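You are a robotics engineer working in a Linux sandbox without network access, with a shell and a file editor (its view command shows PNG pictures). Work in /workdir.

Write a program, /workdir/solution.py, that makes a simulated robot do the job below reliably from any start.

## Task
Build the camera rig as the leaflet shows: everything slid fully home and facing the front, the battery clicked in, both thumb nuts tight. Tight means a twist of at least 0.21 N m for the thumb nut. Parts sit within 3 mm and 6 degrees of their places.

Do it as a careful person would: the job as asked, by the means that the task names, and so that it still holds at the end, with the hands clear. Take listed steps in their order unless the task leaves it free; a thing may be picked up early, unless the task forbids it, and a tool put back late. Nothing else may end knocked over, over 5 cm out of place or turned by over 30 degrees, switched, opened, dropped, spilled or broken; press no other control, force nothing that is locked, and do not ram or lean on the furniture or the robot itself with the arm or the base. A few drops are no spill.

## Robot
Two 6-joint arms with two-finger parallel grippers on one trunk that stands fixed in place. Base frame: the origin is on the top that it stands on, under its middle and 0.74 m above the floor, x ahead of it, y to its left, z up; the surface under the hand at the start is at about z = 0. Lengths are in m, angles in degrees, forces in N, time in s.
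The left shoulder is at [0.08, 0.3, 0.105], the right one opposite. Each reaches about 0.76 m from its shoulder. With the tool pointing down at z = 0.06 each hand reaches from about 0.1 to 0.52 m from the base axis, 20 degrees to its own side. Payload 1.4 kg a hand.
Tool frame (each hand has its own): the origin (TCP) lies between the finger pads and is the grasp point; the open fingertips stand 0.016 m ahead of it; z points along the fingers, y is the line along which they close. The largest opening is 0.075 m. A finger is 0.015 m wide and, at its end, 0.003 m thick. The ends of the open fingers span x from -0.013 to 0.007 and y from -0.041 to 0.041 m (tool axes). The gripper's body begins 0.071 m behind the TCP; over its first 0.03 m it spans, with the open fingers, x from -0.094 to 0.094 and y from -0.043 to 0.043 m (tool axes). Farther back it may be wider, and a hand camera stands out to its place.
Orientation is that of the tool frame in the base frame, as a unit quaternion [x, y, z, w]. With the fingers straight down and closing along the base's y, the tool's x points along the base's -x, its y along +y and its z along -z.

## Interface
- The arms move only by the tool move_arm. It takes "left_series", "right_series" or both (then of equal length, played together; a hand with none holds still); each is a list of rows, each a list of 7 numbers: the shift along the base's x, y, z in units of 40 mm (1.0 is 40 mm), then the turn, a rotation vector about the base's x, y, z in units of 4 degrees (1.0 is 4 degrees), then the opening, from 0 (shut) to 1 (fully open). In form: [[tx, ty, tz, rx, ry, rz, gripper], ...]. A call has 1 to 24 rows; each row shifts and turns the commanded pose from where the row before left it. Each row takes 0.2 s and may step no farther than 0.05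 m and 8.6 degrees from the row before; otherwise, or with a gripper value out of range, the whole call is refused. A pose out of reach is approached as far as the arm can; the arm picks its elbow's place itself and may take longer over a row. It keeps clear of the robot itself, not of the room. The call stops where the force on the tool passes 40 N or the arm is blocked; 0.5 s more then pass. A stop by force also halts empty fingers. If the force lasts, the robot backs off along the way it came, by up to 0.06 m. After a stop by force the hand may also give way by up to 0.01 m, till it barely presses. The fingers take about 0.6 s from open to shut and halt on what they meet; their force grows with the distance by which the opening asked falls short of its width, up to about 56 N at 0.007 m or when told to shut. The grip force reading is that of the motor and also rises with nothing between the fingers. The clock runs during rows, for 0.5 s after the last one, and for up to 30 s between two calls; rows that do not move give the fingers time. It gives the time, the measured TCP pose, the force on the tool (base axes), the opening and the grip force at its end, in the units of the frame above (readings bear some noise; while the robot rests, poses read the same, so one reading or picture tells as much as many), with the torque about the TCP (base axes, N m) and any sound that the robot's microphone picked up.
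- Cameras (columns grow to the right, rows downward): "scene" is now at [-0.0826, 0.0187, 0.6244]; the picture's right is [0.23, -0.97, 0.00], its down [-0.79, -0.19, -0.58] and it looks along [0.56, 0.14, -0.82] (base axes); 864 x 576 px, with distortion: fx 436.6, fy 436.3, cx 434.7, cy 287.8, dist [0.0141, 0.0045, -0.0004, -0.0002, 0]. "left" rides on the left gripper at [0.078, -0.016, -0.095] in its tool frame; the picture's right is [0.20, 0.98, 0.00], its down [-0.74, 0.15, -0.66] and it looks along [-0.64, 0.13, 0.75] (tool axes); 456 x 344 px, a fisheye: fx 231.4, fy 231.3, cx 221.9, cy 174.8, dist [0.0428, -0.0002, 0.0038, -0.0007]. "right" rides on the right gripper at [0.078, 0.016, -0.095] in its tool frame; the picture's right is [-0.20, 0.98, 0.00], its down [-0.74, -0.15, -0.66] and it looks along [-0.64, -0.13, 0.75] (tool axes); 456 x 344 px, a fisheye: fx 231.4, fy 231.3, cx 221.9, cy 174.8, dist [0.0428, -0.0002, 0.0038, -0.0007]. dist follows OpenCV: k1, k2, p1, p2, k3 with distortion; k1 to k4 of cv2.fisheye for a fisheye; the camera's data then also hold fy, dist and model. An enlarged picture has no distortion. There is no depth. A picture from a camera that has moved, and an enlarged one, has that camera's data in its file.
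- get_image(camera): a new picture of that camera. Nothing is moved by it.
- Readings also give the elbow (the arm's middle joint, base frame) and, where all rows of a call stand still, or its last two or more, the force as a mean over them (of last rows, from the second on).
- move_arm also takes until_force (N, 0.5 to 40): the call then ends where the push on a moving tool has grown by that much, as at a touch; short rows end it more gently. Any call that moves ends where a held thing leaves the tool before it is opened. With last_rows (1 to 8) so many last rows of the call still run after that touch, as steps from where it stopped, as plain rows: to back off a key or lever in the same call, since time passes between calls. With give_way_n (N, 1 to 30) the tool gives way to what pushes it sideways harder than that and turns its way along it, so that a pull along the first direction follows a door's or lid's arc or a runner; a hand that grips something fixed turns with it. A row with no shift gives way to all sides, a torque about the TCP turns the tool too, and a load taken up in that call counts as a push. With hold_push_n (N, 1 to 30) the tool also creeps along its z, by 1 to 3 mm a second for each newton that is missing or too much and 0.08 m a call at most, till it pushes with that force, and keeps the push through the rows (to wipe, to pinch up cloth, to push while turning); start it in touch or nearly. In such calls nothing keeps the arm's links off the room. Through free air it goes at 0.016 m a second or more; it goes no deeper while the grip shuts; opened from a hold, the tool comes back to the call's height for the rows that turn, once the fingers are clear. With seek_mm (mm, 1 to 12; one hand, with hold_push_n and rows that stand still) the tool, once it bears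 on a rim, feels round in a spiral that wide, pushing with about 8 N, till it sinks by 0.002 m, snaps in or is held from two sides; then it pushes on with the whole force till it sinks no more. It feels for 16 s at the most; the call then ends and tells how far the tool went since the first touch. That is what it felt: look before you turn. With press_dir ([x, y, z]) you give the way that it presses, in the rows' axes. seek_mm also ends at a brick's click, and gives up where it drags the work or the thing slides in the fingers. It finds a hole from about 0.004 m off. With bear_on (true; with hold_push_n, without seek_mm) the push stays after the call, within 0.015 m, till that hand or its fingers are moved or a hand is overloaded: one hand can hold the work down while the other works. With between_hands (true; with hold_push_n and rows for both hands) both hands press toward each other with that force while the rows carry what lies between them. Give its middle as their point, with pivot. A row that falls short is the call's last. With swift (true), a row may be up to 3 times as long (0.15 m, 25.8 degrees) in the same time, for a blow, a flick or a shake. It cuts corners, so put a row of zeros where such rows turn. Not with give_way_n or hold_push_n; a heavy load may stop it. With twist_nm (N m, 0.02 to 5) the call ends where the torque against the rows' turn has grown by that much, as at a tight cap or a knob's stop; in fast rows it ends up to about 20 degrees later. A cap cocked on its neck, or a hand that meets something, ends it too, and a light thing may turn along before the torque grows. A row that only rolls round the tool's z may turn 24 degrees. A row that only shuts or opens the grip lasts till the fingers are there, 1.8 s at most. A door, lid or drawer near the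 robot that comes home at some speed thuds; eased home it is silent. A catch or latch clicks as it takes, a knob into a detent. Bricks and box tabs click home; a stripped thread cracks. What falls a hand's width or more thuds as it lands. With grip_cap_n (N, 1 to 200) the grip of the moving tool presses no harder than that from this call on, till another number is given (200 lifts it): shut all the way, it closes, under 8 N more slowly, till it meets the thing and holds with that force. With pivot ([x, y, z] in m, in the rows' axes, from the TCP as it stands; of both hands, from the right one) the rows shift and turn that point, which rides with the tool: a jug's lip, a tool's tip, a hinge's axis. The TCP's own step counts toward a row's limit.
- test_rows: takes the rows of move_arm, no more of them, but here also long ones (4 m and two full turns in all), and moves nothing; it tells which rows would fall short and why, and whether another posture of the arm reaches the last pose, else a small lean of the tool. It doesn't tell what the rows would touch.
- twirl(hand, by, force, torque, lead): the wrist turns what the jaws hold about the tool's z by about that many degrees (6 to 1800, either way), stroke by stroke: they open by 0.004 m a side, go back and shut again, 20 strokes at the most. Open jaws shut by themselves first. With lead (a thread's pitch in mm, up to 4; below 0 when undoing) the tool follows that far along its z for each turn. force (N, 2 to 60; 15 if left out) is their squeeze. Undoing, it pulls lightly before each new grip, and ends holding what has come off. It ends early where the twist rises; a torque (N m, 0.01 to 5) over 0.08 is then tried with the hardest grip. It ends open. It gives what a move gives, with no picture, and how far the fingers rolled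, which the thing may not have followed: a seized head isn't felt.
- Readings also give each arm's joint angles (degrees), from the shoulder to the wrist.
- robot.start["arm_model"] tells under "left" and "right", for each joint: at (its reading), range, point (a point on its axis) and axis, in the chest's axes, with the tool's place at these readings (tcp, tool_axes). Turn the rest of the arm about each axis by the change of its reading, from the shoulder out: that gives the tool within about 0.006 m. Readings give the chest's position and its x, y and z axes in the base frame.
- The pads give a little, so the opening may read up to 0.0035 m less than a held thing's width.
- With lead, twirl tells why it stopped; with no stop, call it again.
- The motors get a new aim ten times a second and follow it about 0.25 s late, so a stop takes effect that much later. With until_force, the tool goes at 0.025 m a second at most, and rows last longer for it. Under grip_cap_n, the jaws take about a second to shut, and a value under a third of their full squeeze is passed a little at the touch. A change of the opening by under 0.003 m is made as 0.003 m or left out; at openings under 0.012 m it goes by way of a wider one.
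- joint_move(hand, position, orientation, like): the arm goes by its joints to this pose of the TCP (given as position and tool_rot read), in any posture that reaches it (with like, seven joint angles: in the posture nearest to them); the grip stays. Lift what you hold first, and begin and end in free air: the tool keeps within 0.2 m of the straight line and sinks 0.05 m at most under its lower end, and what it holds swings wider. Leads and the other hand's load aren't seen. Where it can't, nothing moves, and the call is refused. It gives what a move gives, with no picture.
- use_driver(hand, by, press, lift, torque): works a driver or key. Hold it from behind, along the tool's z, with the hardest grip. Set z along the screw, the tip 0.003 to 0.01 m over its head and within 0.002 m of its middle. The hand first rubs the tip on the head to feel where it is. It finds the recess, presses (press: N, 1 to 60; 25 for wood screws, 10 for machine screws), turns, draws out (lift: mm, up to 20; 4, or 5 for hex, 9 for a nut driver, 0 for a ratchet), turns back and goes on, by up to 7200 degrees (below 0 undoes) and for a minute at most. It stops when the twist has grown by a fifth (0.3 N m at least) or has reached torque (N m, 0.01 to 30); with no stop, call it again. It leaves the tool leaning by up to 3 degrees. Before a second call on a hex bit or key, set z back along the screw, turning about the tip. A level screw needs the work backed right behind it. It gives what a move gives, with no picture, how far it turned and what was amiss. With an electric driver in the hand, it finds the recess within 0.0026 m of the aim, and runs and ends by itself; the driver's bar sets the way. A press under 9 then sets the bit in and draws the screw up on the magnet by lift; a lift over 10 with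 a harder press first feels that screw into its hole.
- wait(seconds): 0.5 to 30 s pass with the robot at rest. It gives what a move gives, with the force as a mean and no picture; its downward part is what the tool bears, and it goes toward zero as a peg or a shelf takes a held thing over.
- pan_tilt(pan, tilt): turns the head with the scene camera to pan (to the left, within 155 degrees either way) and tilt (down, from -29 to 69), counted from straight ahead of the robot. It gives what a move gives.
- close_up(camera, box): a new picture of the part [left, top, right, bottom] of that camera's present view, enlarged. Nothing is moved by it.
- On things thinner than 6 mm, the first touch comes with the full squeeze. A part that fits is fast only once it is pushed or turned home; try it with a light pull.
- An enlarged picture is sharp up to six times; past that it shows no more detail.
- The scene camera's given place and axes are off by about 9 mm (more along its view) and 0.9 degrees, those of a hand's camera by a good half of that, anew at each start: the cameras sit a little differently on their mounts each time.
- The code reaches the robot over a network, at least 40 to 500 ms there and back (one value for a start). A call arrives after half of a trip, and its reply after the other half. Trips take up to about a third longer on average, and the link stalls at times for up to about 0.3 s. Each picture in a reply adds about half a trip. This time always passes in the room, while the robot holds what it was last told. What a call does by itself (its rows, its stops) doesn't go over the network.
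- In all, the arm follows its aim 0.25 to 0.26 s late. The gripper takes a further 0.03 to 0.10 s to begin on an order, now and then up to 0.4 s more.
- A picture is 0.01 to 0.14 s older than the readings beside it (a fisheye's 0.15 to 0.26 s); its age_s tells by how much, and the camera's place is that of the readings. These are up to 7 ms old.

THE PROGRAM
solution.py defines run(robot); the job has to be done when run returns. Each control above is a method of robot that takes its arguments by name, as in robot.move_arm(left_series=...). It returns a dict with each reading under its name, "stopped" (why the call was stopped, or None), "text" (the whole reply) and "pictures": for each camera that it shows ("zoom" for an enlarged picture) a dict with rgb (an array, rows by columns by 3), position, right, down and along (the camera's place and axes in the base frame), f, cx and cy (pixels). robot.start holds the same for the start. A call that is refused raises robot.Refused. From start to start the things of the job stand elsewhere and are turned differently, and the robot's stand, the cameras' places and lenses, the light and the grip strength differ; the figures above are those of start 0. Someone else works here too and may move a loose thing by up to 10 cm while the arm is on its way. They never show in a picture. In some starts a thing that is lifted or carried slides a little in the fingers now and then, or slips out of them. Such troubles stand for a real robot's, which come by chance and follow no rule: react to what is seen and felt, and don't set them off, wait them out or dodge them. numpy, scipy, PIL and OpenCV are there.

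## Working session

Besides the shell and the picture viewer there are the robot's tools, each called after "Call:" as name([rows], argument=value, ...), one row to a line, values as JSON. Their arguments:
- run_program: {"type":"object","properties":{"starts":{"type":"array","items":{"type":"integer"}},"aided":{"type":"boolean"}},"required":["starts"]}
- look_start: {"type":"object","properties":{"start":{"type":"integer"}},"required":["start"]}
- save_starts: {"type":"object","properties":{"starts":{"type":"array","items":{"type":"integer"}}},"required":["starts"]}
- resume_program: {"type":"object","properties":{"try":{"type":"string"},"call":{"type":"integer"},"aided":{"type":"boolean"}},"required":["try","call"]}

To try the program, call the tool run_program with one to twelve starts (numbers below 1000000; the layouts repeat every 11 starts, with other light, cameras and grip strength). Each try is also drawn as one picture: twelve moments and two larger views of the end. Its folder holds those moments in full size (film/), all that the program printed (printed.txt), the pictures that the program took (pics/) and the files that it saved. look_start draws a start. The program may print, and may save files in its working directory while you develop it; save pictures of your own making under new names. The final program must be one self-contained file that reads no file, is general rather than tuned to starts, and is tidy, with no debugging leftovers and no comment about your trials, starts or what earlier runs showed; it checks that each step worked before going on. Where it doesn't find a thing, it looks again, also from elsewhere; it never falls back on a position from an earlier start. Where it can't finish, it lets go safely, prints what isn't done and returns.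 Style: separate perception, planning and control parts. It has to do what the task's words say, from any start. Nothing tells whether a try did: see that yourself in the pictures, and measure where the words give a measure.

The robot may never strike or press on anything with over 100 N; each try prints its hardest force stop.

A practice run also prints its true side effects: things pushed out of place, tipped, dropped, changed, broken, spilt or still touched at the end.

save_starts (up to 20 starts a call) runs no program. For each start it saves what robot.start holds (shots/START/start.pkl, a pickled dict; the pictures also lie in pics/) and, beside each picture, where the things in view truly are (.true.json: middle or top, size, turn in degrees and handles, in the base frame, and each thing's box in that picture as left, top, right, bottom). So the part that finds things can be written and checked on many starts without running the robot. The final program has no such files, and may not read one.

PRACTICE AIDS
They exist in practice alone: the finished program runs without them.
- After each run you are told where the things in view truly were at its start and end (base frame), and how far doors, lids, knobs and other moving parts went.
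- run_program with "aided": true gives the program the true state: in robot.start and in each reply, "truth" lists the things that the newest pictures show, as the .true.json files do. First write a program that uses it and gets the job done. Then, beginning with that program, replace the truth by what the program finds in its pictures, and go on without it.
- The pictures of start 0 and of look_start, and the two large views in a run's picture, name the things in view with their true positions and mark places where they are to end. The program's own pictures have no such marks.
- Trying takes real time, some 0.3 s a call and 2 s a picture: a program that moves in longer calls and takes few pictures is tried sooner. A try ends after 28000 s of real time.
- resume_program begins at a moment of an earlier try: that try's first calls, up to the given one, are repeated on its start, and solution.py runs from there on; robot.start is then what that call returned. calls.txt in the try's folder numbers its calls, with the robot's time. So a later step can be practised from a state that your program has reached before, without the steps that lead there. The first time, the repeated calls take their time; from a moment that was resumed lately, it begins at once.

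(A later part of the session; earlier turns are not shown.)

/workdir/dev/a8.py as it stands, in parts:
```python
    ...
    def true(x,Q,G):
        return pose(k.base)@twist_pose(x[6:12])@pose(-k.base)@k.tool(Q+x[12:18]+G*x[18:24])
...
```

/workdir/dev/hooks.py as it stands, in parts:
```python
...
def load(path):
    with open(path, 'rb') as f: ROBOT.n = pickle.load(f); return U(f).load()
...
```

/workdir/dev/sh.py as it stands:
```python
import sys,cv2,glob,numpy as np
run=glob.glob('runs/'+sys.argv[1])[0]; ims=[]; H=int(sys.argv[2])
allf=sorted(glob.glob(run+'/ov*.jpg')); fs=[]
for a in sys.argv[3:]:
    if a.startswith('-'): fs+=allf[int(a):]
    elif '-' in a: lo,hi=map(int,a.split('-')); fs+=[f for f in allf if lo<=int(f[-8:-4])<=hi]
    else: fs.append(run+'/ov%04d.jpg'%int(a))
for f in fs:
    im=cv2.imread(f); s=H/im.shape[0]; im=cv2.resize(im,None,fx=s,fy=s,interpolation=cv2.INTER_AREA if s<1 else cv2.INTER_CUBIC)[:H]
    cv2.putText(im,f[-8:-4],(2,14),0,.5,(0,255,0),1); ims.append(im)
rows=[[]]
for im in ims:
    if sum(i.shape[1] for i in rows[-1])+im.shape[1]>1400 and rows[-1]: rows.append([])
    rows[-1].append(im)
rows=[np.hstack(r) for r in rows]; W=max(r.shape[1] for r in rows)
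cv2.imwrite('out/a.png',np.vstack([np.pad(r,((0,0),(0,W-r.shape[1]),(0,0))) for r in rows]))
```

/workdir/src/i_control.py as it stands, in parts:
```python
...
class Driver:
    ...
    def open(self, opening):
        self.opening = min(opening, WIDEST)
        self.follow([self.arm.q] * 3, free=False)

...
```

View /workdir/out/a.png

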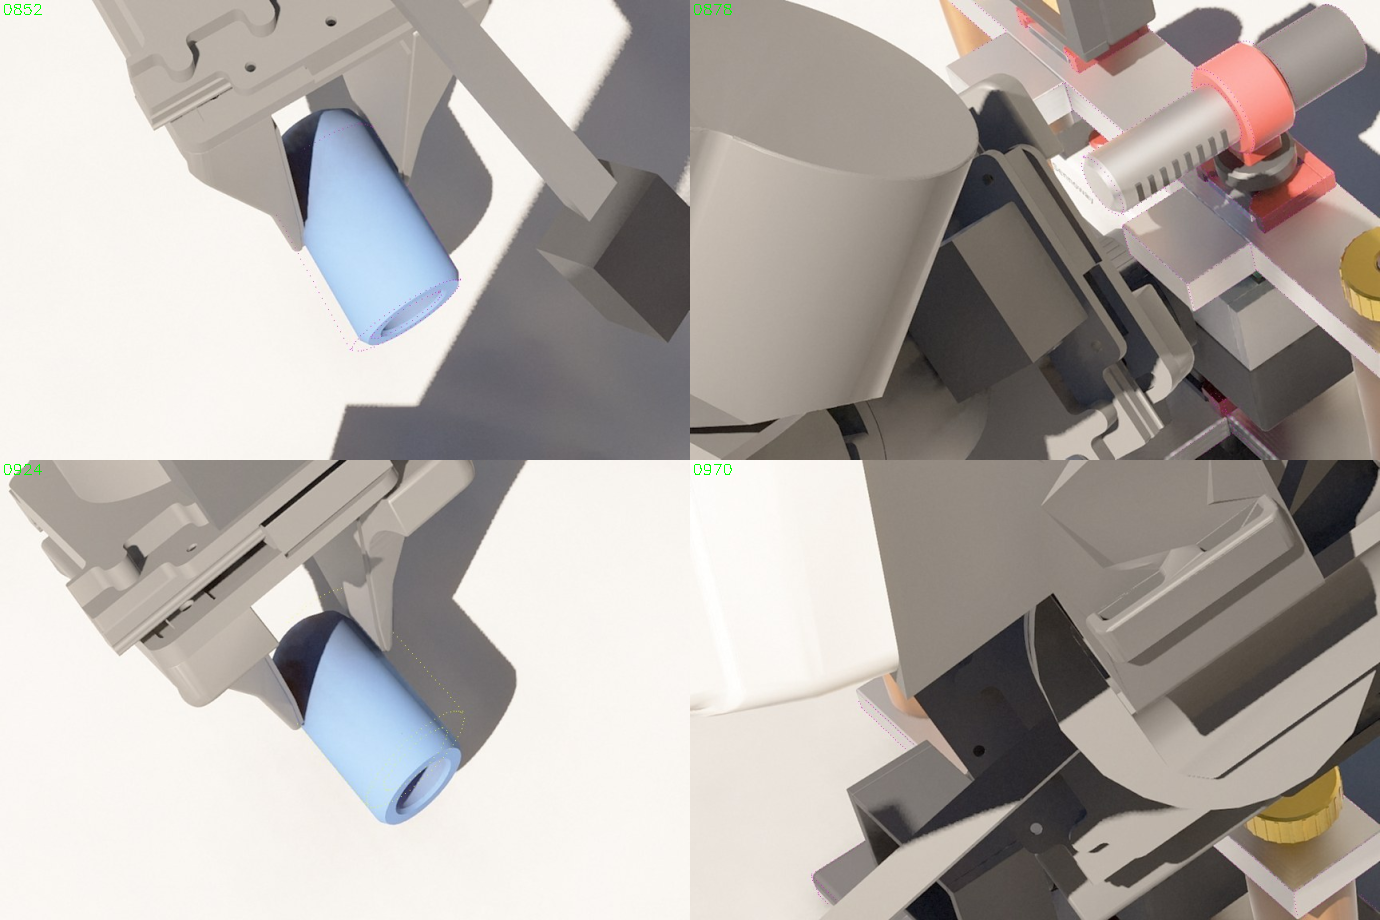

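```bash
cd /workdir && python3 dev/sh.py '046_start105' 460 838 840 859 862 937 939; grep -n "flanks" src/*.py; grep -h "seize.*31.4" runs/046*/log.txt; python3 - <<'E'
import json,glob
f=sorted(glob.glob('shots/*/pics/*scene.true.json'))[0]
d=json.load(open(f)); d=d['things'] if isinstance(d,dict) else d
for t in d:
    if 'wind' in t['name'] or 'micro' in t['name']: print(t)
E
```

```text
src/b_solids.py:77:    def flanks(self, eye, step):
src/b_solids.py:203:                flank = drum.flanks(eye, self.STEP)[0]
845   seize 27.7/31.4 2.2
940   seize 25.3/31.4 4.2
845   seize 26.9/31.4 2.3
870   seize 25.0/31.4 5.6
921   seize 28.9/31.4 4.2
945   seize 25.0/31.4 4.6
914   seize 28.0/31.4 3.9
938   seize 28.0/31.4 1.6
964   seize 29.8/31.4 4
1121   seize 27.6/31.4 2.5
{'name': 'shotgun microphone', 'centre': [0.19, -0.059, 0.024], 'size': [0.027, 0.084, 0.048], 'yaw': 45.0, 'tilt': 0, 'foot_top_z': [0.0, 0.048], 'box': [492, 353, 545, 393]}
{'name': 'foam windshield', 'centre': [0.115, 0.043, 0.015], 'size': [0.03, 0.052, 0.03], 'yaw': 119.0, 'tilt': 0, 'foot_top_z': [0.0, 0.031], 'box': [425, 390, 455, 432]}
```

View /workdir/out/a.png

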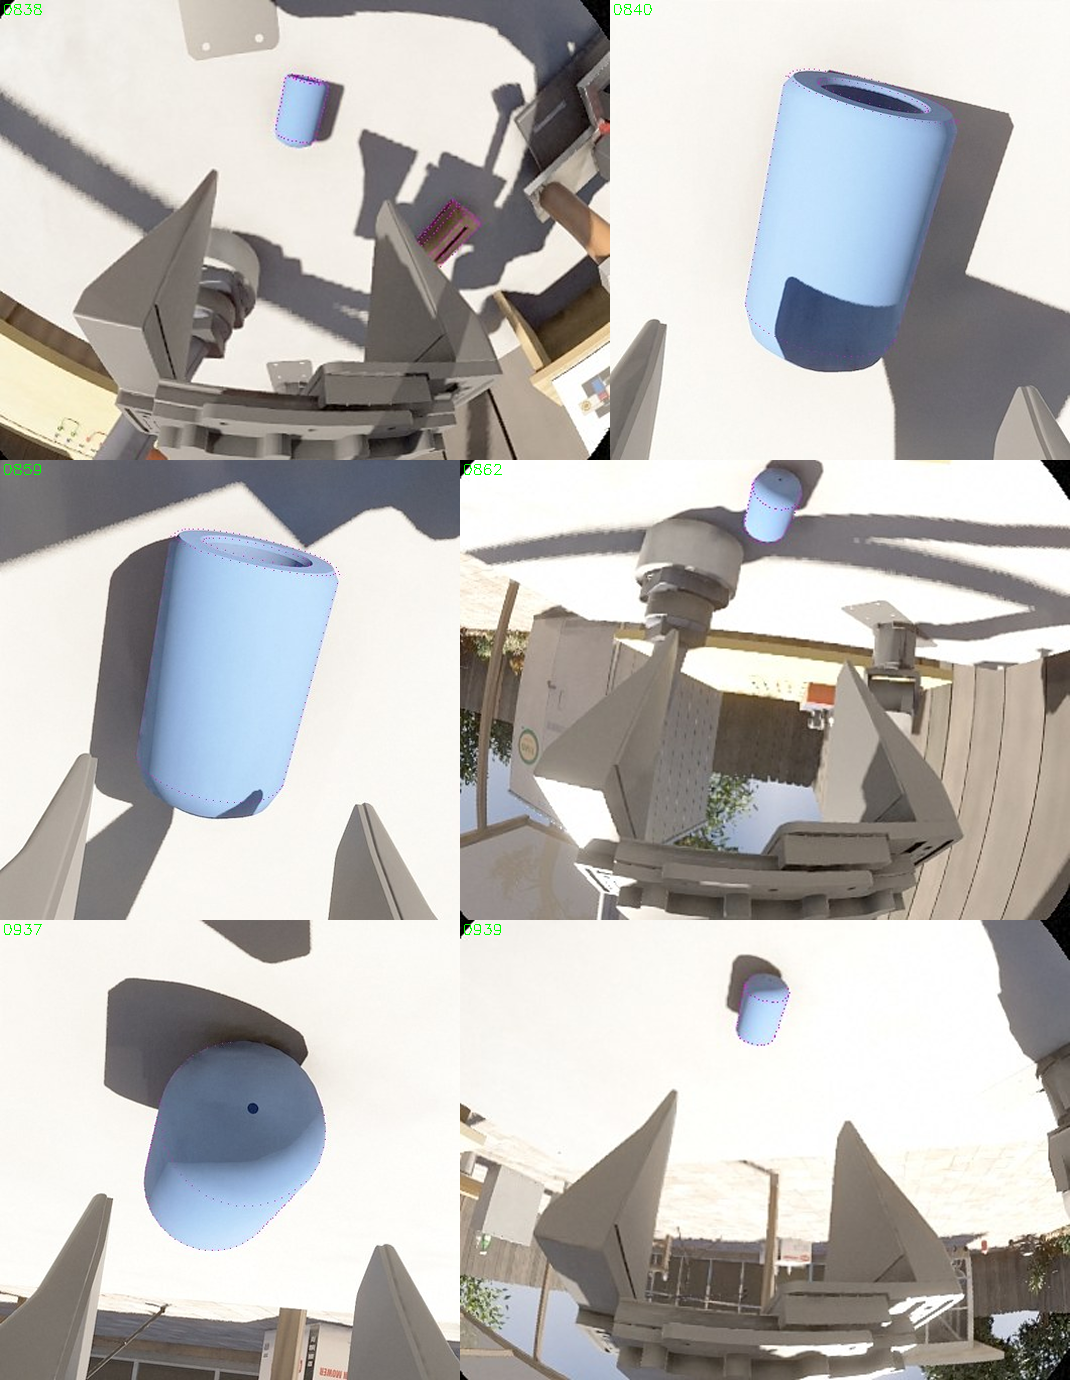

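```bash
cd /workdir && sed -n 140,440p src/h_grasps.py
```

```text
        """The thing's pose on its host when it is so far (m) short of its seat."""
        return pose(np.array(self.seat) * MM - short * self.way + above * Z)

    def entry(self, gap):
        travel = self.travel * MM
        return self.at(travel, gap) if self.shoe else self.at(travel + gap)

    def symmetry_toward(self, T):
        """The symmetry that turns a thing with this pose on its host the nearest to its seat."""
        symmetries = HANDLINGS[self.kind].symmetries
        return symmetries[np.trace(T @ symmetries, axis1=1, axis2=2).argmax()]


FOOT = ((0, 0, 0),)
LIGHTLY, FIRMLY = (2.5, 3.5, 4), (3, 6, 9)
JOINTS = (
    Joint("camera", "camera", "stand", (0, -11, 40), Y, 46, ((0, 16, 0),), FIRMLY, shoe=True),
    Joint("battery", "battery", "camera", (27.8, 16, 42), -Z, 27.5, ((-12, 0, 0), (12, 0, 0)), FIRMLY, last_stretch=10),
    Joint("hood", "hood", "camera", (0, -37, 14.5), Y, 16.5, ((0, 14.5, 25),), FIRMLY),
    Joint("left grip", "grip", "stand", (-105, 5, 40), -Z, 124, FOOT, FIRMLY),
    Joint("right grip", "grip", "stand", (105, 5, 40), -Z, 124, FOOT, FIRMLY),
    Joint("top bar", "bar", "stand", (0, -6, 135), -Z, 29, ((-105, 11, 0), (105, 11, 0)), FIRMLY),
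    Joint("left nut", "nut", "stand", (-105, 5, 147), -Z, 17, FOOT, LIGHTLY, last_stretch=7),
    Joint("right nut", "nut", "stand", (105, 5, 147), -Z, 17, FOOT, LIGHTLY, last_stretch=7),
    Joint("light", "light", "bar", (-45, 10.1, 12), Y, 25, ((0, 1.7, 0),), LIGHTLY, shoe=True),
    Joint("microphone", "microphone", "bar", (45, 6.0, 12), Y, 25, ((0, 5.8, 0),), LIGHTLY, shoe=True),
    Joint("filter", "filter", "light", (0, -7.2, 20.3), -Z, 39, ((-18, 0, 0), (18, 0, 0)), LIGHTLY),
    Joint("windshield", "windshield", "microphone", (0, -28, 18.5), Y, 40, ((0, 26, 15.5),), LIGHTLY))


def rest(kind, rotation=None):
    """A thing's pose on the table at the origin, with its middle above that."""
    model, T = MODELS[kind], pose(rotation=rotation)
    corners = apply(T, model.corners)
    lowest = min([apply(T, block.corners)[:, 2].min() for block in model.blocks]
                 + [apply(T, [drum.start, drum.end])[:, 2].min() - drum.radius * np.linalg.norm(np.cross(T[2, :3], drum.axis))
                    for drum in model.drums])
    return shift(*(-(corners.min(0) + corners.max(0))[:2] / 2), -lowest) @ T


def lift_of(arm, kind, T):
    """The shift that takes a thing off the table: far out it also comes nearer, beside an arm's mount it leaves that."""
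    for mount in MOUNTS:
        if mount.box_distance(apply(T, MODELS[kind].corners)).min() < 0.01:
            return 0.025 * Z + 0.03 * unit((T[:3, 3] - mount.centre) * [1, 1, 0])
    out = (T[:3, 3] - arm.kinematics.base) * [1, 1, 0]
    far = 0.0 if kind == "filter" else np.clip((np.linalg.norm(out) - 0.5) / 0.1, 0, 1)
    return (0.03 - 0.015 * far) * Z - 0.02 * far * unit(out)


def comfort(arm, tools):
    """The cost of a series of tool poses (first axis), by the room to the joints' ends and to a locked wrist."""
    q, room = arm.posture_for(tools, rough=True)
    room, locked = room.min(0), np.maximum(0, np.abs(q[..., 4]).max(0) / (25 * DEG) - 2)
    return np.where(room > 2.5 * DEG, 2 * np.maximum(0, 1 - room / (14 * DEG)) ** 2 + locked ** 2, np.inf)


def crowding(gap):
    return 2 * max(0.0, 1 - gap / (10 * MM)) ** 2 if gap > 1.5 * MM else np.inf


class Sites:
    """The costs of some grasps of a thing, for one arm, at some places. Room is checked only on demand."""

    def __init__(self, transfer, arm, paths, way=None):
        """The thing passes the poses of a path and is let go or taken at the last; without a way it is on the table."""
        self.transfer, self.arm, self.paths = transfer, arm, paths
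        self.obstacles = transfer.world.obstacles_when_parked(arm, transfer.ignored)
        variants = transfer.variants
        self.costs = np.full((len(paths),) + variants.shape[:2], np.inf, np.float32)
        self.checked = np.zeros(self.costs.shape, bool)
        outline = np.vstack([finger_points(0.04, 0.02), PALMS[arm.hand].corners])
        upright, above = None, None
        for i, path in enumerate(paths):
            if upright is None or not np.allclose(upright, path[-1, 2]):
                upright, tools = path[-1, 2], path[-1] @ variants
                above = np.nonzero((tools[..., 2, :3] @ outline.T).min(-1) + tools[..., 2, 3] > 0)
            tools = path[[0, -1], None] @ variants[above]
            aside = np.arccos(np.clip(tools[-1, :, :3, 2] @ (-Z if way is None else way), -1, 1))
            self.costs[i][above] = comfort(arm, tools) + transfer.base[above[0]] + aside ** 2 * (0.6 if way is None else 1.0)
        if way is not None:
            self.costs[:, [grasp.skewed for grasp in transfer.grasps]] = np.inf
        self.best = self.costs.min(2)

    def check(self, place, grasp):
        """Makes the cost of the cheapest variant a true one; tells whether it already was."""
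        index = place, grasp, self.costs[place, grasp].argmin()
        if self.checked[index]:
            return True
        width, tools = self.transfer.grasps[grasp].width(), self.paths[place] @ self.transfer.variants[index[1:]]
        backing = np.array([tools[-1] @ shift(z=-back) for back in (0, 0.015, 0.03)])
        gap = FAR
        for poses, opening in ((backing, min(width + 12 * MM, WIDEST)), (tools, width)):
            q, room = self.arm.posture_for(poses)
            if gap < MM or room.min() < DEG:
                gap = 0.0
            else:
                gap = min(gap, Space(self.arm, self.obstacles, self.transfer.world.wall, opening).clearance(q, 12 * MM).min())
        self.costs[index] += crowding(gap)
        self.checked[index], self.best[place, grasp] = True, self.costs[place, grasp].min()
        return False

    def symmetry(self, place, grasp):
        return self.transfer.handling.symmetries[self.costs[place, grasp].argmin()]

    def hold(self, place, grasp):
        return Hold(self.arm, self.transfer.grasps[grasp], self.symmetry(place, grasp))

    def sound(self, count):
        """Up to so many grasps, spread over all costs, that truly fit at the first place."""
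        found = np.flatnonzero(np.isfinite(self.best[0]))
        found = found[np.argsort(self.best[0, found])][::len(found) // (8 * count) + 1]
        for grasp in found:
            while np.isfinite(self.best[0, grasp]) and not self.check(0, grasp):
                pass
        return sorted(found[np.isfinite(self.best[0, found])], key=lambda grasp: self.best[0, grasp])[:count]


class Hold(NamedTuple):
    """An arm's grasp on one of a thing's symmetries."""
    arm: Arm
    grasp: Grasp
    symmetry: np.ndarray

    def tool(self):
        return self.symmetry @ self.grasp.tool


class Leg(NamedTuple):
    """One carry. The thing is picked and brought to a goal, where the other hand may take it, or else to its seat."""
    body: Body
    cost: float
    pick: Hold
    goal: np.ndarray = None
    taker: Hold = None
    seat_symmetry: np.ndarray = None


class Transfer:
    """Finds the cheapest way to carry a thing: put down and taken anew up to twice, or passed from hand to hand."""

    REGRASP, PASS = 2.0, 4.0

    def __init__(self, world, body, grasps=None, awkward=False, ignored=(), shunned=None):
        self.world, self.body, self.handling, self.ignored = world, body, HANDLINGS[body.kind], [body, *ignored]
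        self.grasps = grasps or self.handling.square_grasps()
        if awkward:
            self.grasps = self.grasps + self.handling.awkward_grasps(world.arms, body.pose())
        self.random = np.random.default_rng(world.setbacks)
        self.base = np.array([grasp.cost for grasp in self.grasps])
        self.base += min(body.setbacks, 3) * 0.4 * self.random.uniform(size=len(self.grasps))
        self.variants = self.handling.symmetries[None] @ np.array([grasp.tool for grasp in self.grasps])[:, None]
        self.picks, self.stages, self.shunned = self.on_table([body.pose()]), [], shunned

    def on_table(self, poses):
        return [Sites(self, arm, np.array([[pose(lift_of(arm, self.body.kind, T)) @ T, T] for T in poses]))
                for arm in self.world.arms]

    def at_seat(self, joint, host):
        shorts = np.linspace(joint.travel, joint.last_stretch, 2 + int(joint.travel / 25)) * MM
        path = host.pose() @ np.array([joint.entry(0.01)] + [joint.at(short) for short in shorts])
        return [Sites(self, arm, path[None], host.pose()[:3, :3] @ joint.way) for arm in self.world.arms]

    def free_spots(self):
        """Some places among the things where there is room to put one down."""
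        world = self.world
        known = ConvexHull(world.on_table).equations
        grid = np.array([(x, y, 0.02) for x in np.arange(-0.2, 0.7, 0.025) for y in np.arange(-0.8, 0.8, 0.025)])
        grid = grid[(grid[:, :2] @ known[:, :2].T + known[:, 2]).max(1) < 0.02]
        gaps = [other.model.box_distance(apply(inv(other.pose()), grid)) for other in world.bodies if other is not self.body]
        gaps.append(np.linalg.norm(grid, axis=1) - 0.06)
        if self.shunned is not None:
            gaps.append(np.linalg.norm(grid - self.shunned, axis=1) - 0.15)
        gaps = np.min(gaps, axis=0) - self.body.model.radius
        reaches = np.array([np.linalg.norm(grid - arm.kinematics.base, axis=1) for arm in world.arms])
        spots = []
        for stretch in (*np.abs(reaches - 0.32), np.abs(reaches.max(0) - 0.3)):
            worth = np.where((gaps > 0.012) & (reaches.min(0) > 0.17), np.minimum(gaps, 0.07) - 0.4 * stretch, -np.inf)
            for _ in range(3):
                if np.isfinite(worth.max()):
                    spots.append(grid[worth.argmax()])
                    worth[np.linalg.norm(grid - spots[-1], axis=1) < 0.08] = -np.inf
        return np.unique(np.array(spots).reshape(-1, 3), axis=0)

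    def add_stages(self):
        poses = []
        for rotation in self.handling.rests:
            T = rest(self.body.kind, rotation)
            yaws = range(0, 1 if abs(T[2, :3] @ self.handling.round) > 0.9 else 360, 15)
            poses += [flat_pose(x, y, yaw * DEG) @ T for x, y, _ in self.free_spots() for yaw in yaws]
        self.stages = self.on_table(poses) if poses else []

    def cheapest(self, ends, stops):
        """The cost and the sites of the best chain by the costs as they stand."""
        onward, resting = [np.array([sites.best.min(0) for sites in ends])], []
        middle = np.array([sites.best for sites in self.stages]) if stops else None
        for _ in range(stops):
            resting.append(middle + onward[-1][:, None])
            onward.append((middle + resting[-1].min((0, 2))[:, None]).min(1) + self.REGRASP)
        totals = np.array([sites.best[0] for sites in self.picks]) + np.array(onward)
        count, arm, grasp = np.unravel_index(totals.argmin(), totals.shape)
        chain = [(self.picks[arm], 0, grasp)]
        for costs in resting[:count][::-1]:
            place = (middle[arm, :, grasp] + costs.min((0, 2))).argmin()
            chain.append((self.stages[arm], place, grasp))
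            arm, grasp = np.unravel_index(costs[:, place].argmin(), costs[:, place].shape)
            chain.append((self.stages[arm], place, grasp))
        return totals.min(), chain + [(ends[arm], ends[arm].best[:, grasp].argmin(), grasp)]

    def search(self, ends, stops):
        for _ in range(1500):
            cost, chain = self.cheapest(ends, stops)
            if not np.isfinite(cost):
                break
            if all([sites.check(place, grasp) for sites, place, grasp in chain]):
                (pick, _, grasp), (sites, place, _) = chain[:2]
                leg = Leg(self.body, cost, pick.hold(0, grasp))
                if sites in self.stages:
                    return leg._replace(goal=sites.paths[place, -1] @ sites.symmetry(place, grasp))
                return leg._replace(seat_symmetry=sites.symmetry(place, grasp))
        return None

    def least(self, ends):
        """The cost of the cheapest single site."""
        while True:
            sites = min(ends, key=lambda sites: sites.best.min())
            place, grasp = np.unravel_index(sites.best.argmin(), sites.best.shape)
            if not np.isfinite(sites.best[place, grasp]) or sites.check(place, grasp):
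                return sites.best[place, grasp]

    def from_hand_to_hand(self, seats):
        options = []
        for pick, seat in zip(self.picks, seats[::-1]):
            symmetries = self.handling.symmetries[::len(self.handling.symmetries) // 8 + 1]
            options += [(pick.best[0, first] + seat.best[0, second] + self.PASS, pick.hold(0, first),
                         Hold(seat.arm, self.grasps[second], symmetry), seat.symmetry(0, second))
                        for first, second, symmetry in itertools.product(pick.sound(80), seat.sound(25), symmetries)]
        for cost, giver, taker, seat_symmetry in sorted(options, key=lambda option: option[0]):
            goal = meeting_place(self.world, self.body, giver, taker, self.random) if hands_agree(giver, taker) else None
            if goal is not None:
                return Leg(self.body, cost, giver, goal, taker, seat_symmetry)
        return None

    def to_seat(self, joint, host):
        seats = self.at_seat(joint, host)
        leg, bound = self.search(seats, 0), self.least(self.picks) + self.least(seats)
        if np.isfinite(bound) and (leg is None or leg.cost > bound + self.REGRASP + 0.5):
            self.add_stages()
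            leg = self.search(seats, 2 if self.stages else 0)
        if np.isfinite(bound) and leg is None:
            leg = self.from_hand_to_hand(seats)
        return leg

    def aside(self):
        self.add_stages()
        return self.search(self.stages, 0) if self.stages else None


PASSING_ROOM = 8 * MM


def hands_agree(giver, taker):
    """Whether one hand can come up to a thing and the other leave it without meeting."""
    between_tools = inv(giver.grasp.tool) @ taker.tool()
    if between_tools[2, 2] > 0.5:
        return False
    for holder, comer, T in ((giver, taker, between_tools), (taker, giver, inv(between_tools))):
        opening = min(comer.grasp.width() + PASSING_ROOM, WIDEST)
        points = np.vstack([finger_points(opening, 5 * MM), PALMS[comer.arm.hand].skin(14 * MM).reshape(-1, 3)])
        for back, gap in ((0, 3.5 * MM), (0.025, 8 * MM), (0.05, 0.018)):
            for model, local in holder.arm.hand_pieces(holder.grasp.width()):
                if distance_field(model, local)(apply(T, points - back * Z), gap).min() < gap:
                    return False
    return True


def meeting_place(world, body, giver, taker, random):
    """A pose in free air at which both hands can hold a thing."""
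    places = np.tile(np.eye(4), (5000, 1, 1))
    places[:, :3, :3] = Rotation.from_quat(random.normal(size=(len(places), 4))).as_matrix()
    places[:, :3, 3] = random.uniform((0.15, -0.2, 0.15), (0.45, 0.2, 0.4), (len(places), 3))
    backing = np.array([shift(z=-back) for back in (0, 0.05)])[:, None]
    tools = [places @ giver.grasp.tool @ backing, places @ taker.tool() @ backing]
    costs = comfort(giver.arm, tools[0]) + comfort(taker.arm, tools[1]) + places[:, 2, 3]
    for i in np.argsort(costs)[:min(25, (costs < 1.5).sum())]:
        postures = [hold.arm.posture_for(poses[:, i])[0] for hold, poses in zip((giver, taker), tools)]
        gaps = []
        for hold, q, other, other_q in zip((giver, taker), postures, (taker, giver), postures[::-1]):
            model, local = other.arm.link_piece(other_q[0])
            obstacles = world.things([body]) + [(model, other.arm.true_tool(other_q[0]) @ local)]
            gaps.append(Space(hold.arm, obstacles, world.wall, WIDEST).clearance(q).min())
        if min(gaps) > 0.035:
            return places[i]
    return None


def plan_leg(world, body, joint, host):
    """The next carry toward fitting a thing; it may be that of another thing which is in the way."""
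    tight = 3.0
    transfer = Transfer(world, body)
    if transfer.least(transfer.picks) > tight:
```

```bash
cd /workdir && ls runs/046_start105/pics | wc -l; ls runs/046_start105/pics | tail -3; grep -n "^ *84[0-9]\|^ *85[0-3]" runs/046_start105/calls.txt | cut -c1-160; python3 dev/sh.py '046_start105' 680 842 847 851 852
```

```text
606
992_zoom.png
993_zoom.json
993_zoom.png
840:840 1825.4 s close_up
841:841 1827.6 s move_arm
842:842 1827.9 s close_up
843:843 1829.9 s move_arm
844:844 1831.1 s move_arm
845:845 1834.3 s move_arm
846:846 1836.5 s move_arm
847:847 1836.8 s close_up
848:848 1843.1 s move_arm
849:849 1848.9 s move_arm
850:850 1851.5 s move_arm
851:851 1851.8 s close_up
852:852 1852.3 s close_up
853:853 1854.4 s move_arm
```

View /workdir/out/a.png

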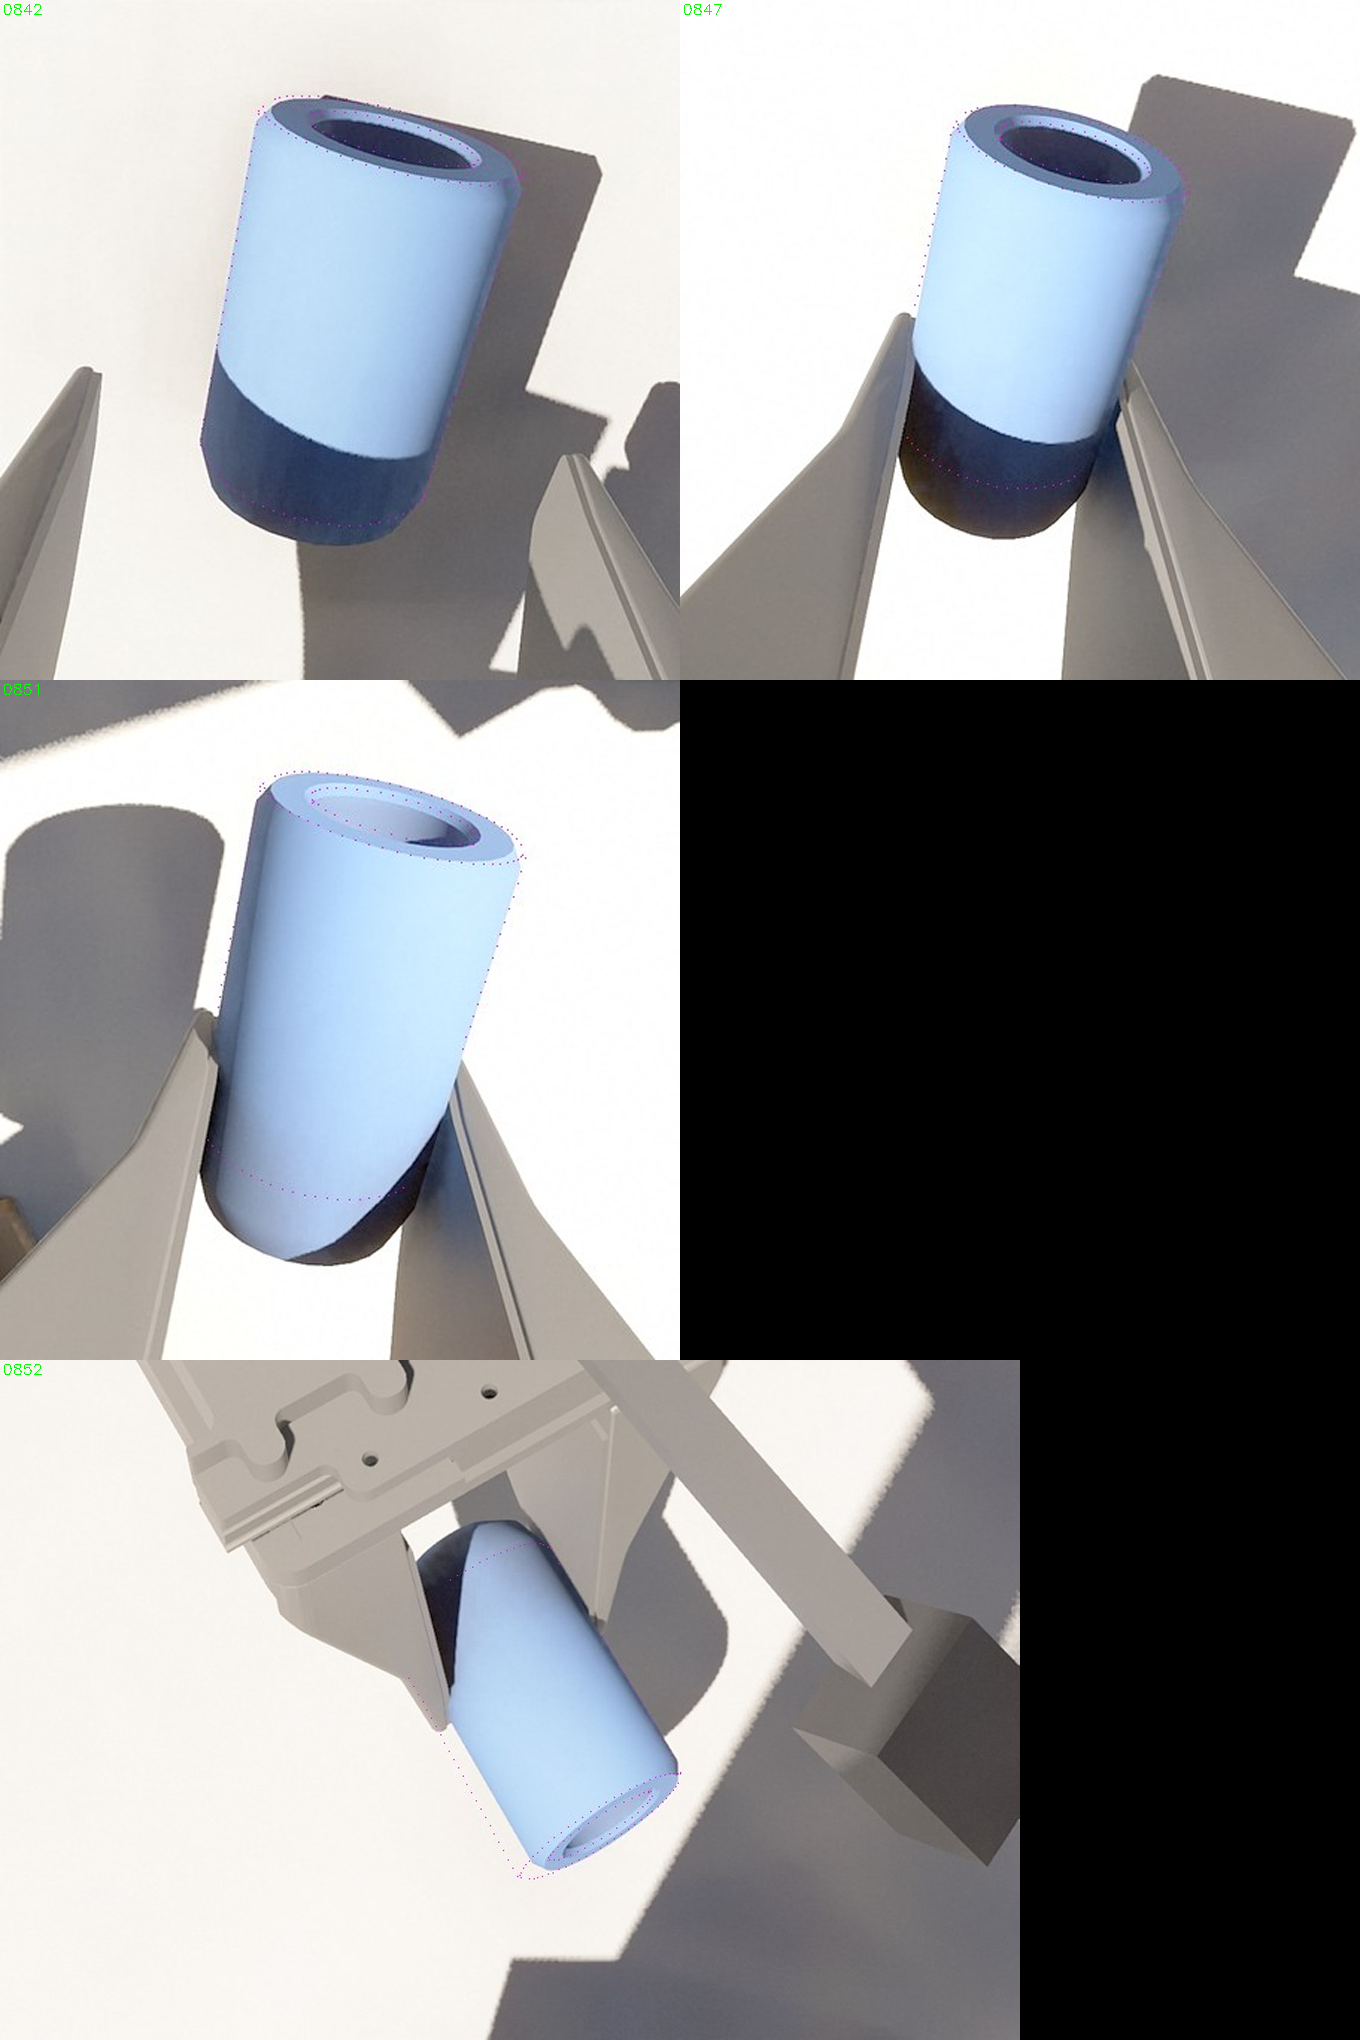

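```bash
cd /workdir && for r in 104 107; do awk '/===== windshield/{f=1} f' runs/046_start$r/log.txt | grep -vE "  see.*([^DE]|D )$|SAVED|  reach|trials|home_in|overlook" | sed -E 's/ +/ /g' | cut -c1-140 | head -60; echo; done; sed -n 1,60p src/e_belief.py | head -5; grep -n "class Body" -A75 src/e_belief.py
```

```text
832 ===== windshield cpu 94 08:58:39
832 plan_leg windshield r(0, -10, 15.5)10deg cost 3.5 seat
845 seize 27.7/31.4 2.2
847 see r windshield 0.86 226mm [-0.9 -5.5 -5.3 -0.5 0.0 0.8] WIDE
847 check_load [8.3 0.4 -3.7 0.1 1.2 0.6]
850 check_load [8.5 0.5 -3.9 0.1 1.2 0.7]
851 see r microphone 1.02 130mm [-1.2 -0.4 -0.4 -0.0 -0.3 -1.7] WIDE
856 approach [[0.3, -47.8, 0.2]] doubt [0.8 0.5 0.5 0.4 1.9 0.5]
860 try_mouth 0 False [[-4.6, -42.4, 0.1]] [ 3. -4. -0.]
869 try_mouth 1 False [[-2.1, -42.3, -0.7]] [ 3. -5. -2.]
871 see r windshield 0.80 160mm [-7.9 -7.9 -1.0 1.9 -0.0 -0.7] WIDE
871 check_load [15.8 1.2 -13.1 0.2 -0.1 1.6]
882 try_mouth 2 False [[-4.3, -45.6, 1.7]] [ 5. -10. -1.]
892 try_mouth 3 False [[-4.0, -42.1, 2.1]] [ 4. -9. 1.]
893 see r bar 1.42 30mm [-0.7 1.3 -2.8 0.3 0.3 0.4] WIDE
893 see r windshield 0.76 161mm [0.8 -7.3 0.3 -0.7 0.0 3.0] WIDE
904 try_mouth 4 True [[0.9, -36.0, 2.4]] [ 3. -7. -0.]
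905 slide_to short 32.3 beside 2.0 turn 0.9 [ 5. -10. -0.]
906 wiggle (2.5,) short 19.5 beside 1.0 turn 3.0 [ 2. -9. 1.]
907 slide_to short 20.0 beside 2.8 turn 2.0 [ 4. -10. -0.]
908 text: heard: thud
908 TROUBLE the right arm was stopped: stopped in row 5 (right hand): the held thing left the tool; the commanded pose is now the measured o
908 SEND from [46.0, 40.0, 77.0, -4.0, 45.0, -100.0] to [46.0, 39.0, 77.0, -5.0, 40.0, -99.0] 17 at [46.0, 39.0, 76.0, -5.0, 40.0, -97.0] [0
908 ===== windshield cpu 101 09:02:33
909 TROUBLE the windshield has slipped
909 ===== windshield cpu 101 09:02:33
913 go_to_lookout 40 right [0.45 0.06 0.2 ]
915 recall windshield False
915 search right missing ['windshield'] cpu 103
922 recall windshield False
923 accept windshield F386/22 cert 5 [0.3 0.23 0.02]
923 search scene missing [] cpu 106
925 go_to_lookout 38 right [0.35 0.07 0.19]
927 bear_out windshield ok
927 plan_leg windshield l(0, -10, 15.5)7deg cost 3.8 put [0.22 0.03]
934 accept windshield F385/22 cert 11 [0.3 0.23 0.02]
940 seize 25.3/31.4 4.2
942 see l windshield 0.48 69mm [-0.0 -0.5 0.8 0.4 0.0 -0.3] BAD
943 TROUBLE the windshield does not lie in the fingers as it should
943 ===== windshield cpu 112 09:03:41
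945 see l windshield 0.22 71mm [0.0 0.1 0.4 0.9 0.0 -0.1] BAD
946 see s windshield 0.40 52mm [1.0 -0.6 -0.6 -0.4 0.0 -0.5] BAD
946 TROUBLE the windshield does not lie in the fingers as it should
946 ===== windshield cpu 113 09:03:52
946 FINISHED ['camera', 'battery', 'hood', 'left grip', 'right grip', 'top bar', 'left nut', 'right nut', 'light', 'microphone', 'filter'] c

906 ===== windshield cpu 90 09:01:59
906 plan_leg windshield r(0, -10, 15.5)0deg cost 3.5 put [0.27 0. ]
914 seize 28.0/31.4 3.9
916 see r windshield 0.82 246mm [-0.6 -2.5 -7.3 -1.0 -0.0 0.4] WIDE
916 check_load [1.3 0.3 -6.5 -0.0 0.8 0.3]
920 check_load [1.1 0.4 -7.7 -0.0 1.0 0.2]
928 plan_leg windshield r(0, -10, 15.5)35deg cost 1.4 seat
938 seize 28.0/31.4 1.6
940 see r windshield 0.28 127mm [-0.0 0.2 0.3 -0.2 0.0 -0.0] BAD
941 TROUBLE the windshield does not lie in the fingers as it should
941 ===== windshield cpu 96 09:03:06
945 see r windshield 0.32 126mm [-0.0 0.1 -0.3 -0.9 0.0 -0.0] BAD
946 check_load [-0.0 -0.1 -1.6 0.5 0.7 -0.7]
949 TROUBLE the windshield has slipped
949 ===== windshield cpu 96 09:03:34
953 go_to_lookout 40 right [ 0.07 -0.12 0.19]
955 recall windshield True
955 search right missing [] cpu 97
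955 plan_leg windshield r(0, -10, 15.5)49deg cost 1.5 seat
964 seize 29.8/31.4 4
966 check_load [0.1 -0.1 -0.9 -0.1 0.1 -0.1]
969 see r windshield 0.75 60mm [3.3 12.0 -1.0 0.3 -0.0 1.1] WIDE
969 check_load [4.7 -0.2 -12.5 -0.1 1.2 -0.1]
970 see r stand 0.97 1235mm [-1.3 3.8 -1.2 -0.4 0.2 0.8] WIDE
970 see r windshield 0.44 60mm [0.0 0.0 0.0 -0.1 0.0 -0.2] BAD
972 see s stand 0.39 104mm [0.7 -1.1 0.0 -0.0 -0.0 -0.2] BAD
972 see s windshield 0.98 85mm [-6.2 -8.7 1.1 -1.2 -0.0 -1.9] WIDE
974 see r windshield 0.72 62mm [4.1 3.7 -1.2 1.1 -0.0 4.6] WIDE
975 see s windshield 0.99 83mm [-4.1 -3.3 0.9 -1.5 -0.0 -5.1] WIDE
975 approach [[-0.9, -45.8, -5.2]] doubt [1.4 0.6 0.8 1.2 1.2 2.1]
979 try_mouth 0 False [[5.1, -38.4, 0.3]] [-1. -5. -0.]
980 see r windshield 0.14 62mm [1.2 0.2 -0.4 0.0 -0.0 0.7] BAD
981 see s microphone 1.03 352mm [0.3 0.2 0.7 -1.9 -0.4 0.6] WIDE
987 try_mouth 1 False [[5.5, -39.9, 0.2]] [-2. -5. -0.]
989 see r windshield 0.09 62mm [0.7 0.1 -0.2 -0.0 -0.0 0.3] BAD
990 check_load [3.7 -0.4 -1.6 0.9 -1.3 0.8]
991 see r windshield 0.83 78mm [4.2 2.7 -1.0 -0.0 -0.0 0.3] WIDE
1001 try_mouth 2 False [[3.9, -39.4, 0.5]] [-0. -4. -0.]
1008 try_mouth 3 False [[3.2, -39.1, -0.4]] [-1. -5. -0.]
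1015 try_mouth 4 False [[5.0, -39.5, 1.4]] [-2. -5. -1.]
1017 see r windshield 0.45 79mm [0.4 0.4 -0.4 0.1 0.0 0.2] BAD
1018 check_load [0.6 -1.2 -4.5 1.5 1.9 1.4]
1019 see r microphone 0.91 101mm [-0.4 -1.9 -0.6 1.8 -0.1 -0.5] WIDE
1019 see r windshield 0.47 78mm [0.3 0.2 -0.3 0.1 0.0 0.1] BAD
1027 try_mouth 5 False [[5.0, -38.8, -0.9]] [-0. -4. -0.]
1037 try_mouth 6 False [[3.0, -39.0, 0.6]] [-1. -3. -0.]
1045 try_mouth 7 False [[5.6, -39.1, 0.4]] [-0. -5. -0.]
1047 check_load [0.4 -1.6 -4.7 1.7 1.7 1.5]
1052 try_mouth 8 False [[2.4, -37.9, -2.7]] [-1. -5. -0.]
1057 try_mouth 9 False [[4.1, -39.0, 0.8]] [-2. -4. -1.]
1065 try_mouth 10 False [[6.0, -39.3, -0.3]] [-1. -4. -1.]
1067 check_load [0.3 -1.8 -4.9 1.7 1.9 1.5]
1076 try_mouth 11 False [[2.9, -39.3, -0.6]] [-1. -5. -1.]
1082 try_mouth 12 False [[4.7, -39.2, 1.2]] [-1. -4. -0.]
1094 try_mouth 13 False [[5.1, -39.1, -2.6]] [-1. -6. -1.]
1096 check_load [0.1 -2.0 -4.9 1.7 2.0 1.5]
1098 TROUBLE the windshield does not go in
1098 ===== windshield cpu 106 09:08:27
1104 check_load [0.1 -2.1 -4.9 1.7 2.1 1.5]
1105 see s windshield 0.88 79mm [-8.5 -2.0 3.7 2.3 0.1 6.5] WIDE



# =====================================================================================
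# Perception: one Kalman filter for the arms, the cameras and the things
# =====================================================================================
184:class Body(Frame):
185-    """One of the things. `grasp` tells how it is held and `joint` where it has been fitted.
186-
187-    A thing is `astray` till it is found, and `tumbled` if it may lie in any way.
188-    Its `certainty` is the evidence against its facing another way.
189-    `found_from` is the eye that found it, till a look from another side has borne that out.
190-    """
191-
192-    def __init__(self, belief, kind, local, deviations):
193-        super().__init__(belief, None, local, deviations)
194-        self.kind, self.model = kind, MODELS[kind]
195-        self.grasp, self.joint, self.setbacks = None, None, 0
196-        self.astray, self.tumbled, self.certainty, self.found_from = True, False, 0.0, None
197-
198-    def relabel(self, symmetry):
199-        super().relabel(symmetry)
200-        if self.grasp is not None:
201-            self.grasp = self.grasp._replace(tool=inv(symmetry) @ self.grasp.tool)
202-
203-    def centre(self):
204-        return apply(self.pose(), self.model.centre)
205-
206-    def pieces(self):
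207-        return [(self.model, np.eye(4))]
208-
209-    def level_axes(self):
210-        """Axes at the thing's middle that lie like those of the base."""
211-        return pose(self.model.centre, self.pose()[:3, :3].T)
212-
213-    def was_seen(self):
214-        return self.centre()[2] > -0.5
215-
216-    def play(self):
217-        """How the thing may have moved unseen: in the fingers, on its host or on the table."""
218-        if self.grasp is not None:
219-            return scatter(spread_of([4, 0.1, 4], [0.2, 7, 0.2]), self.grasp.pads())
220-        if self.parent is not None:
221-            way = 0.0 if self.joint is None else np.abs(self.joint.way)
222-            return scatter(spread_of(1 + 3 * way, 1.5), pose(self.model.centre))
223-        return scatter(spread_of([4, 4, 0.05], [0.05, 0.05, 4]), self.level_axes())
```

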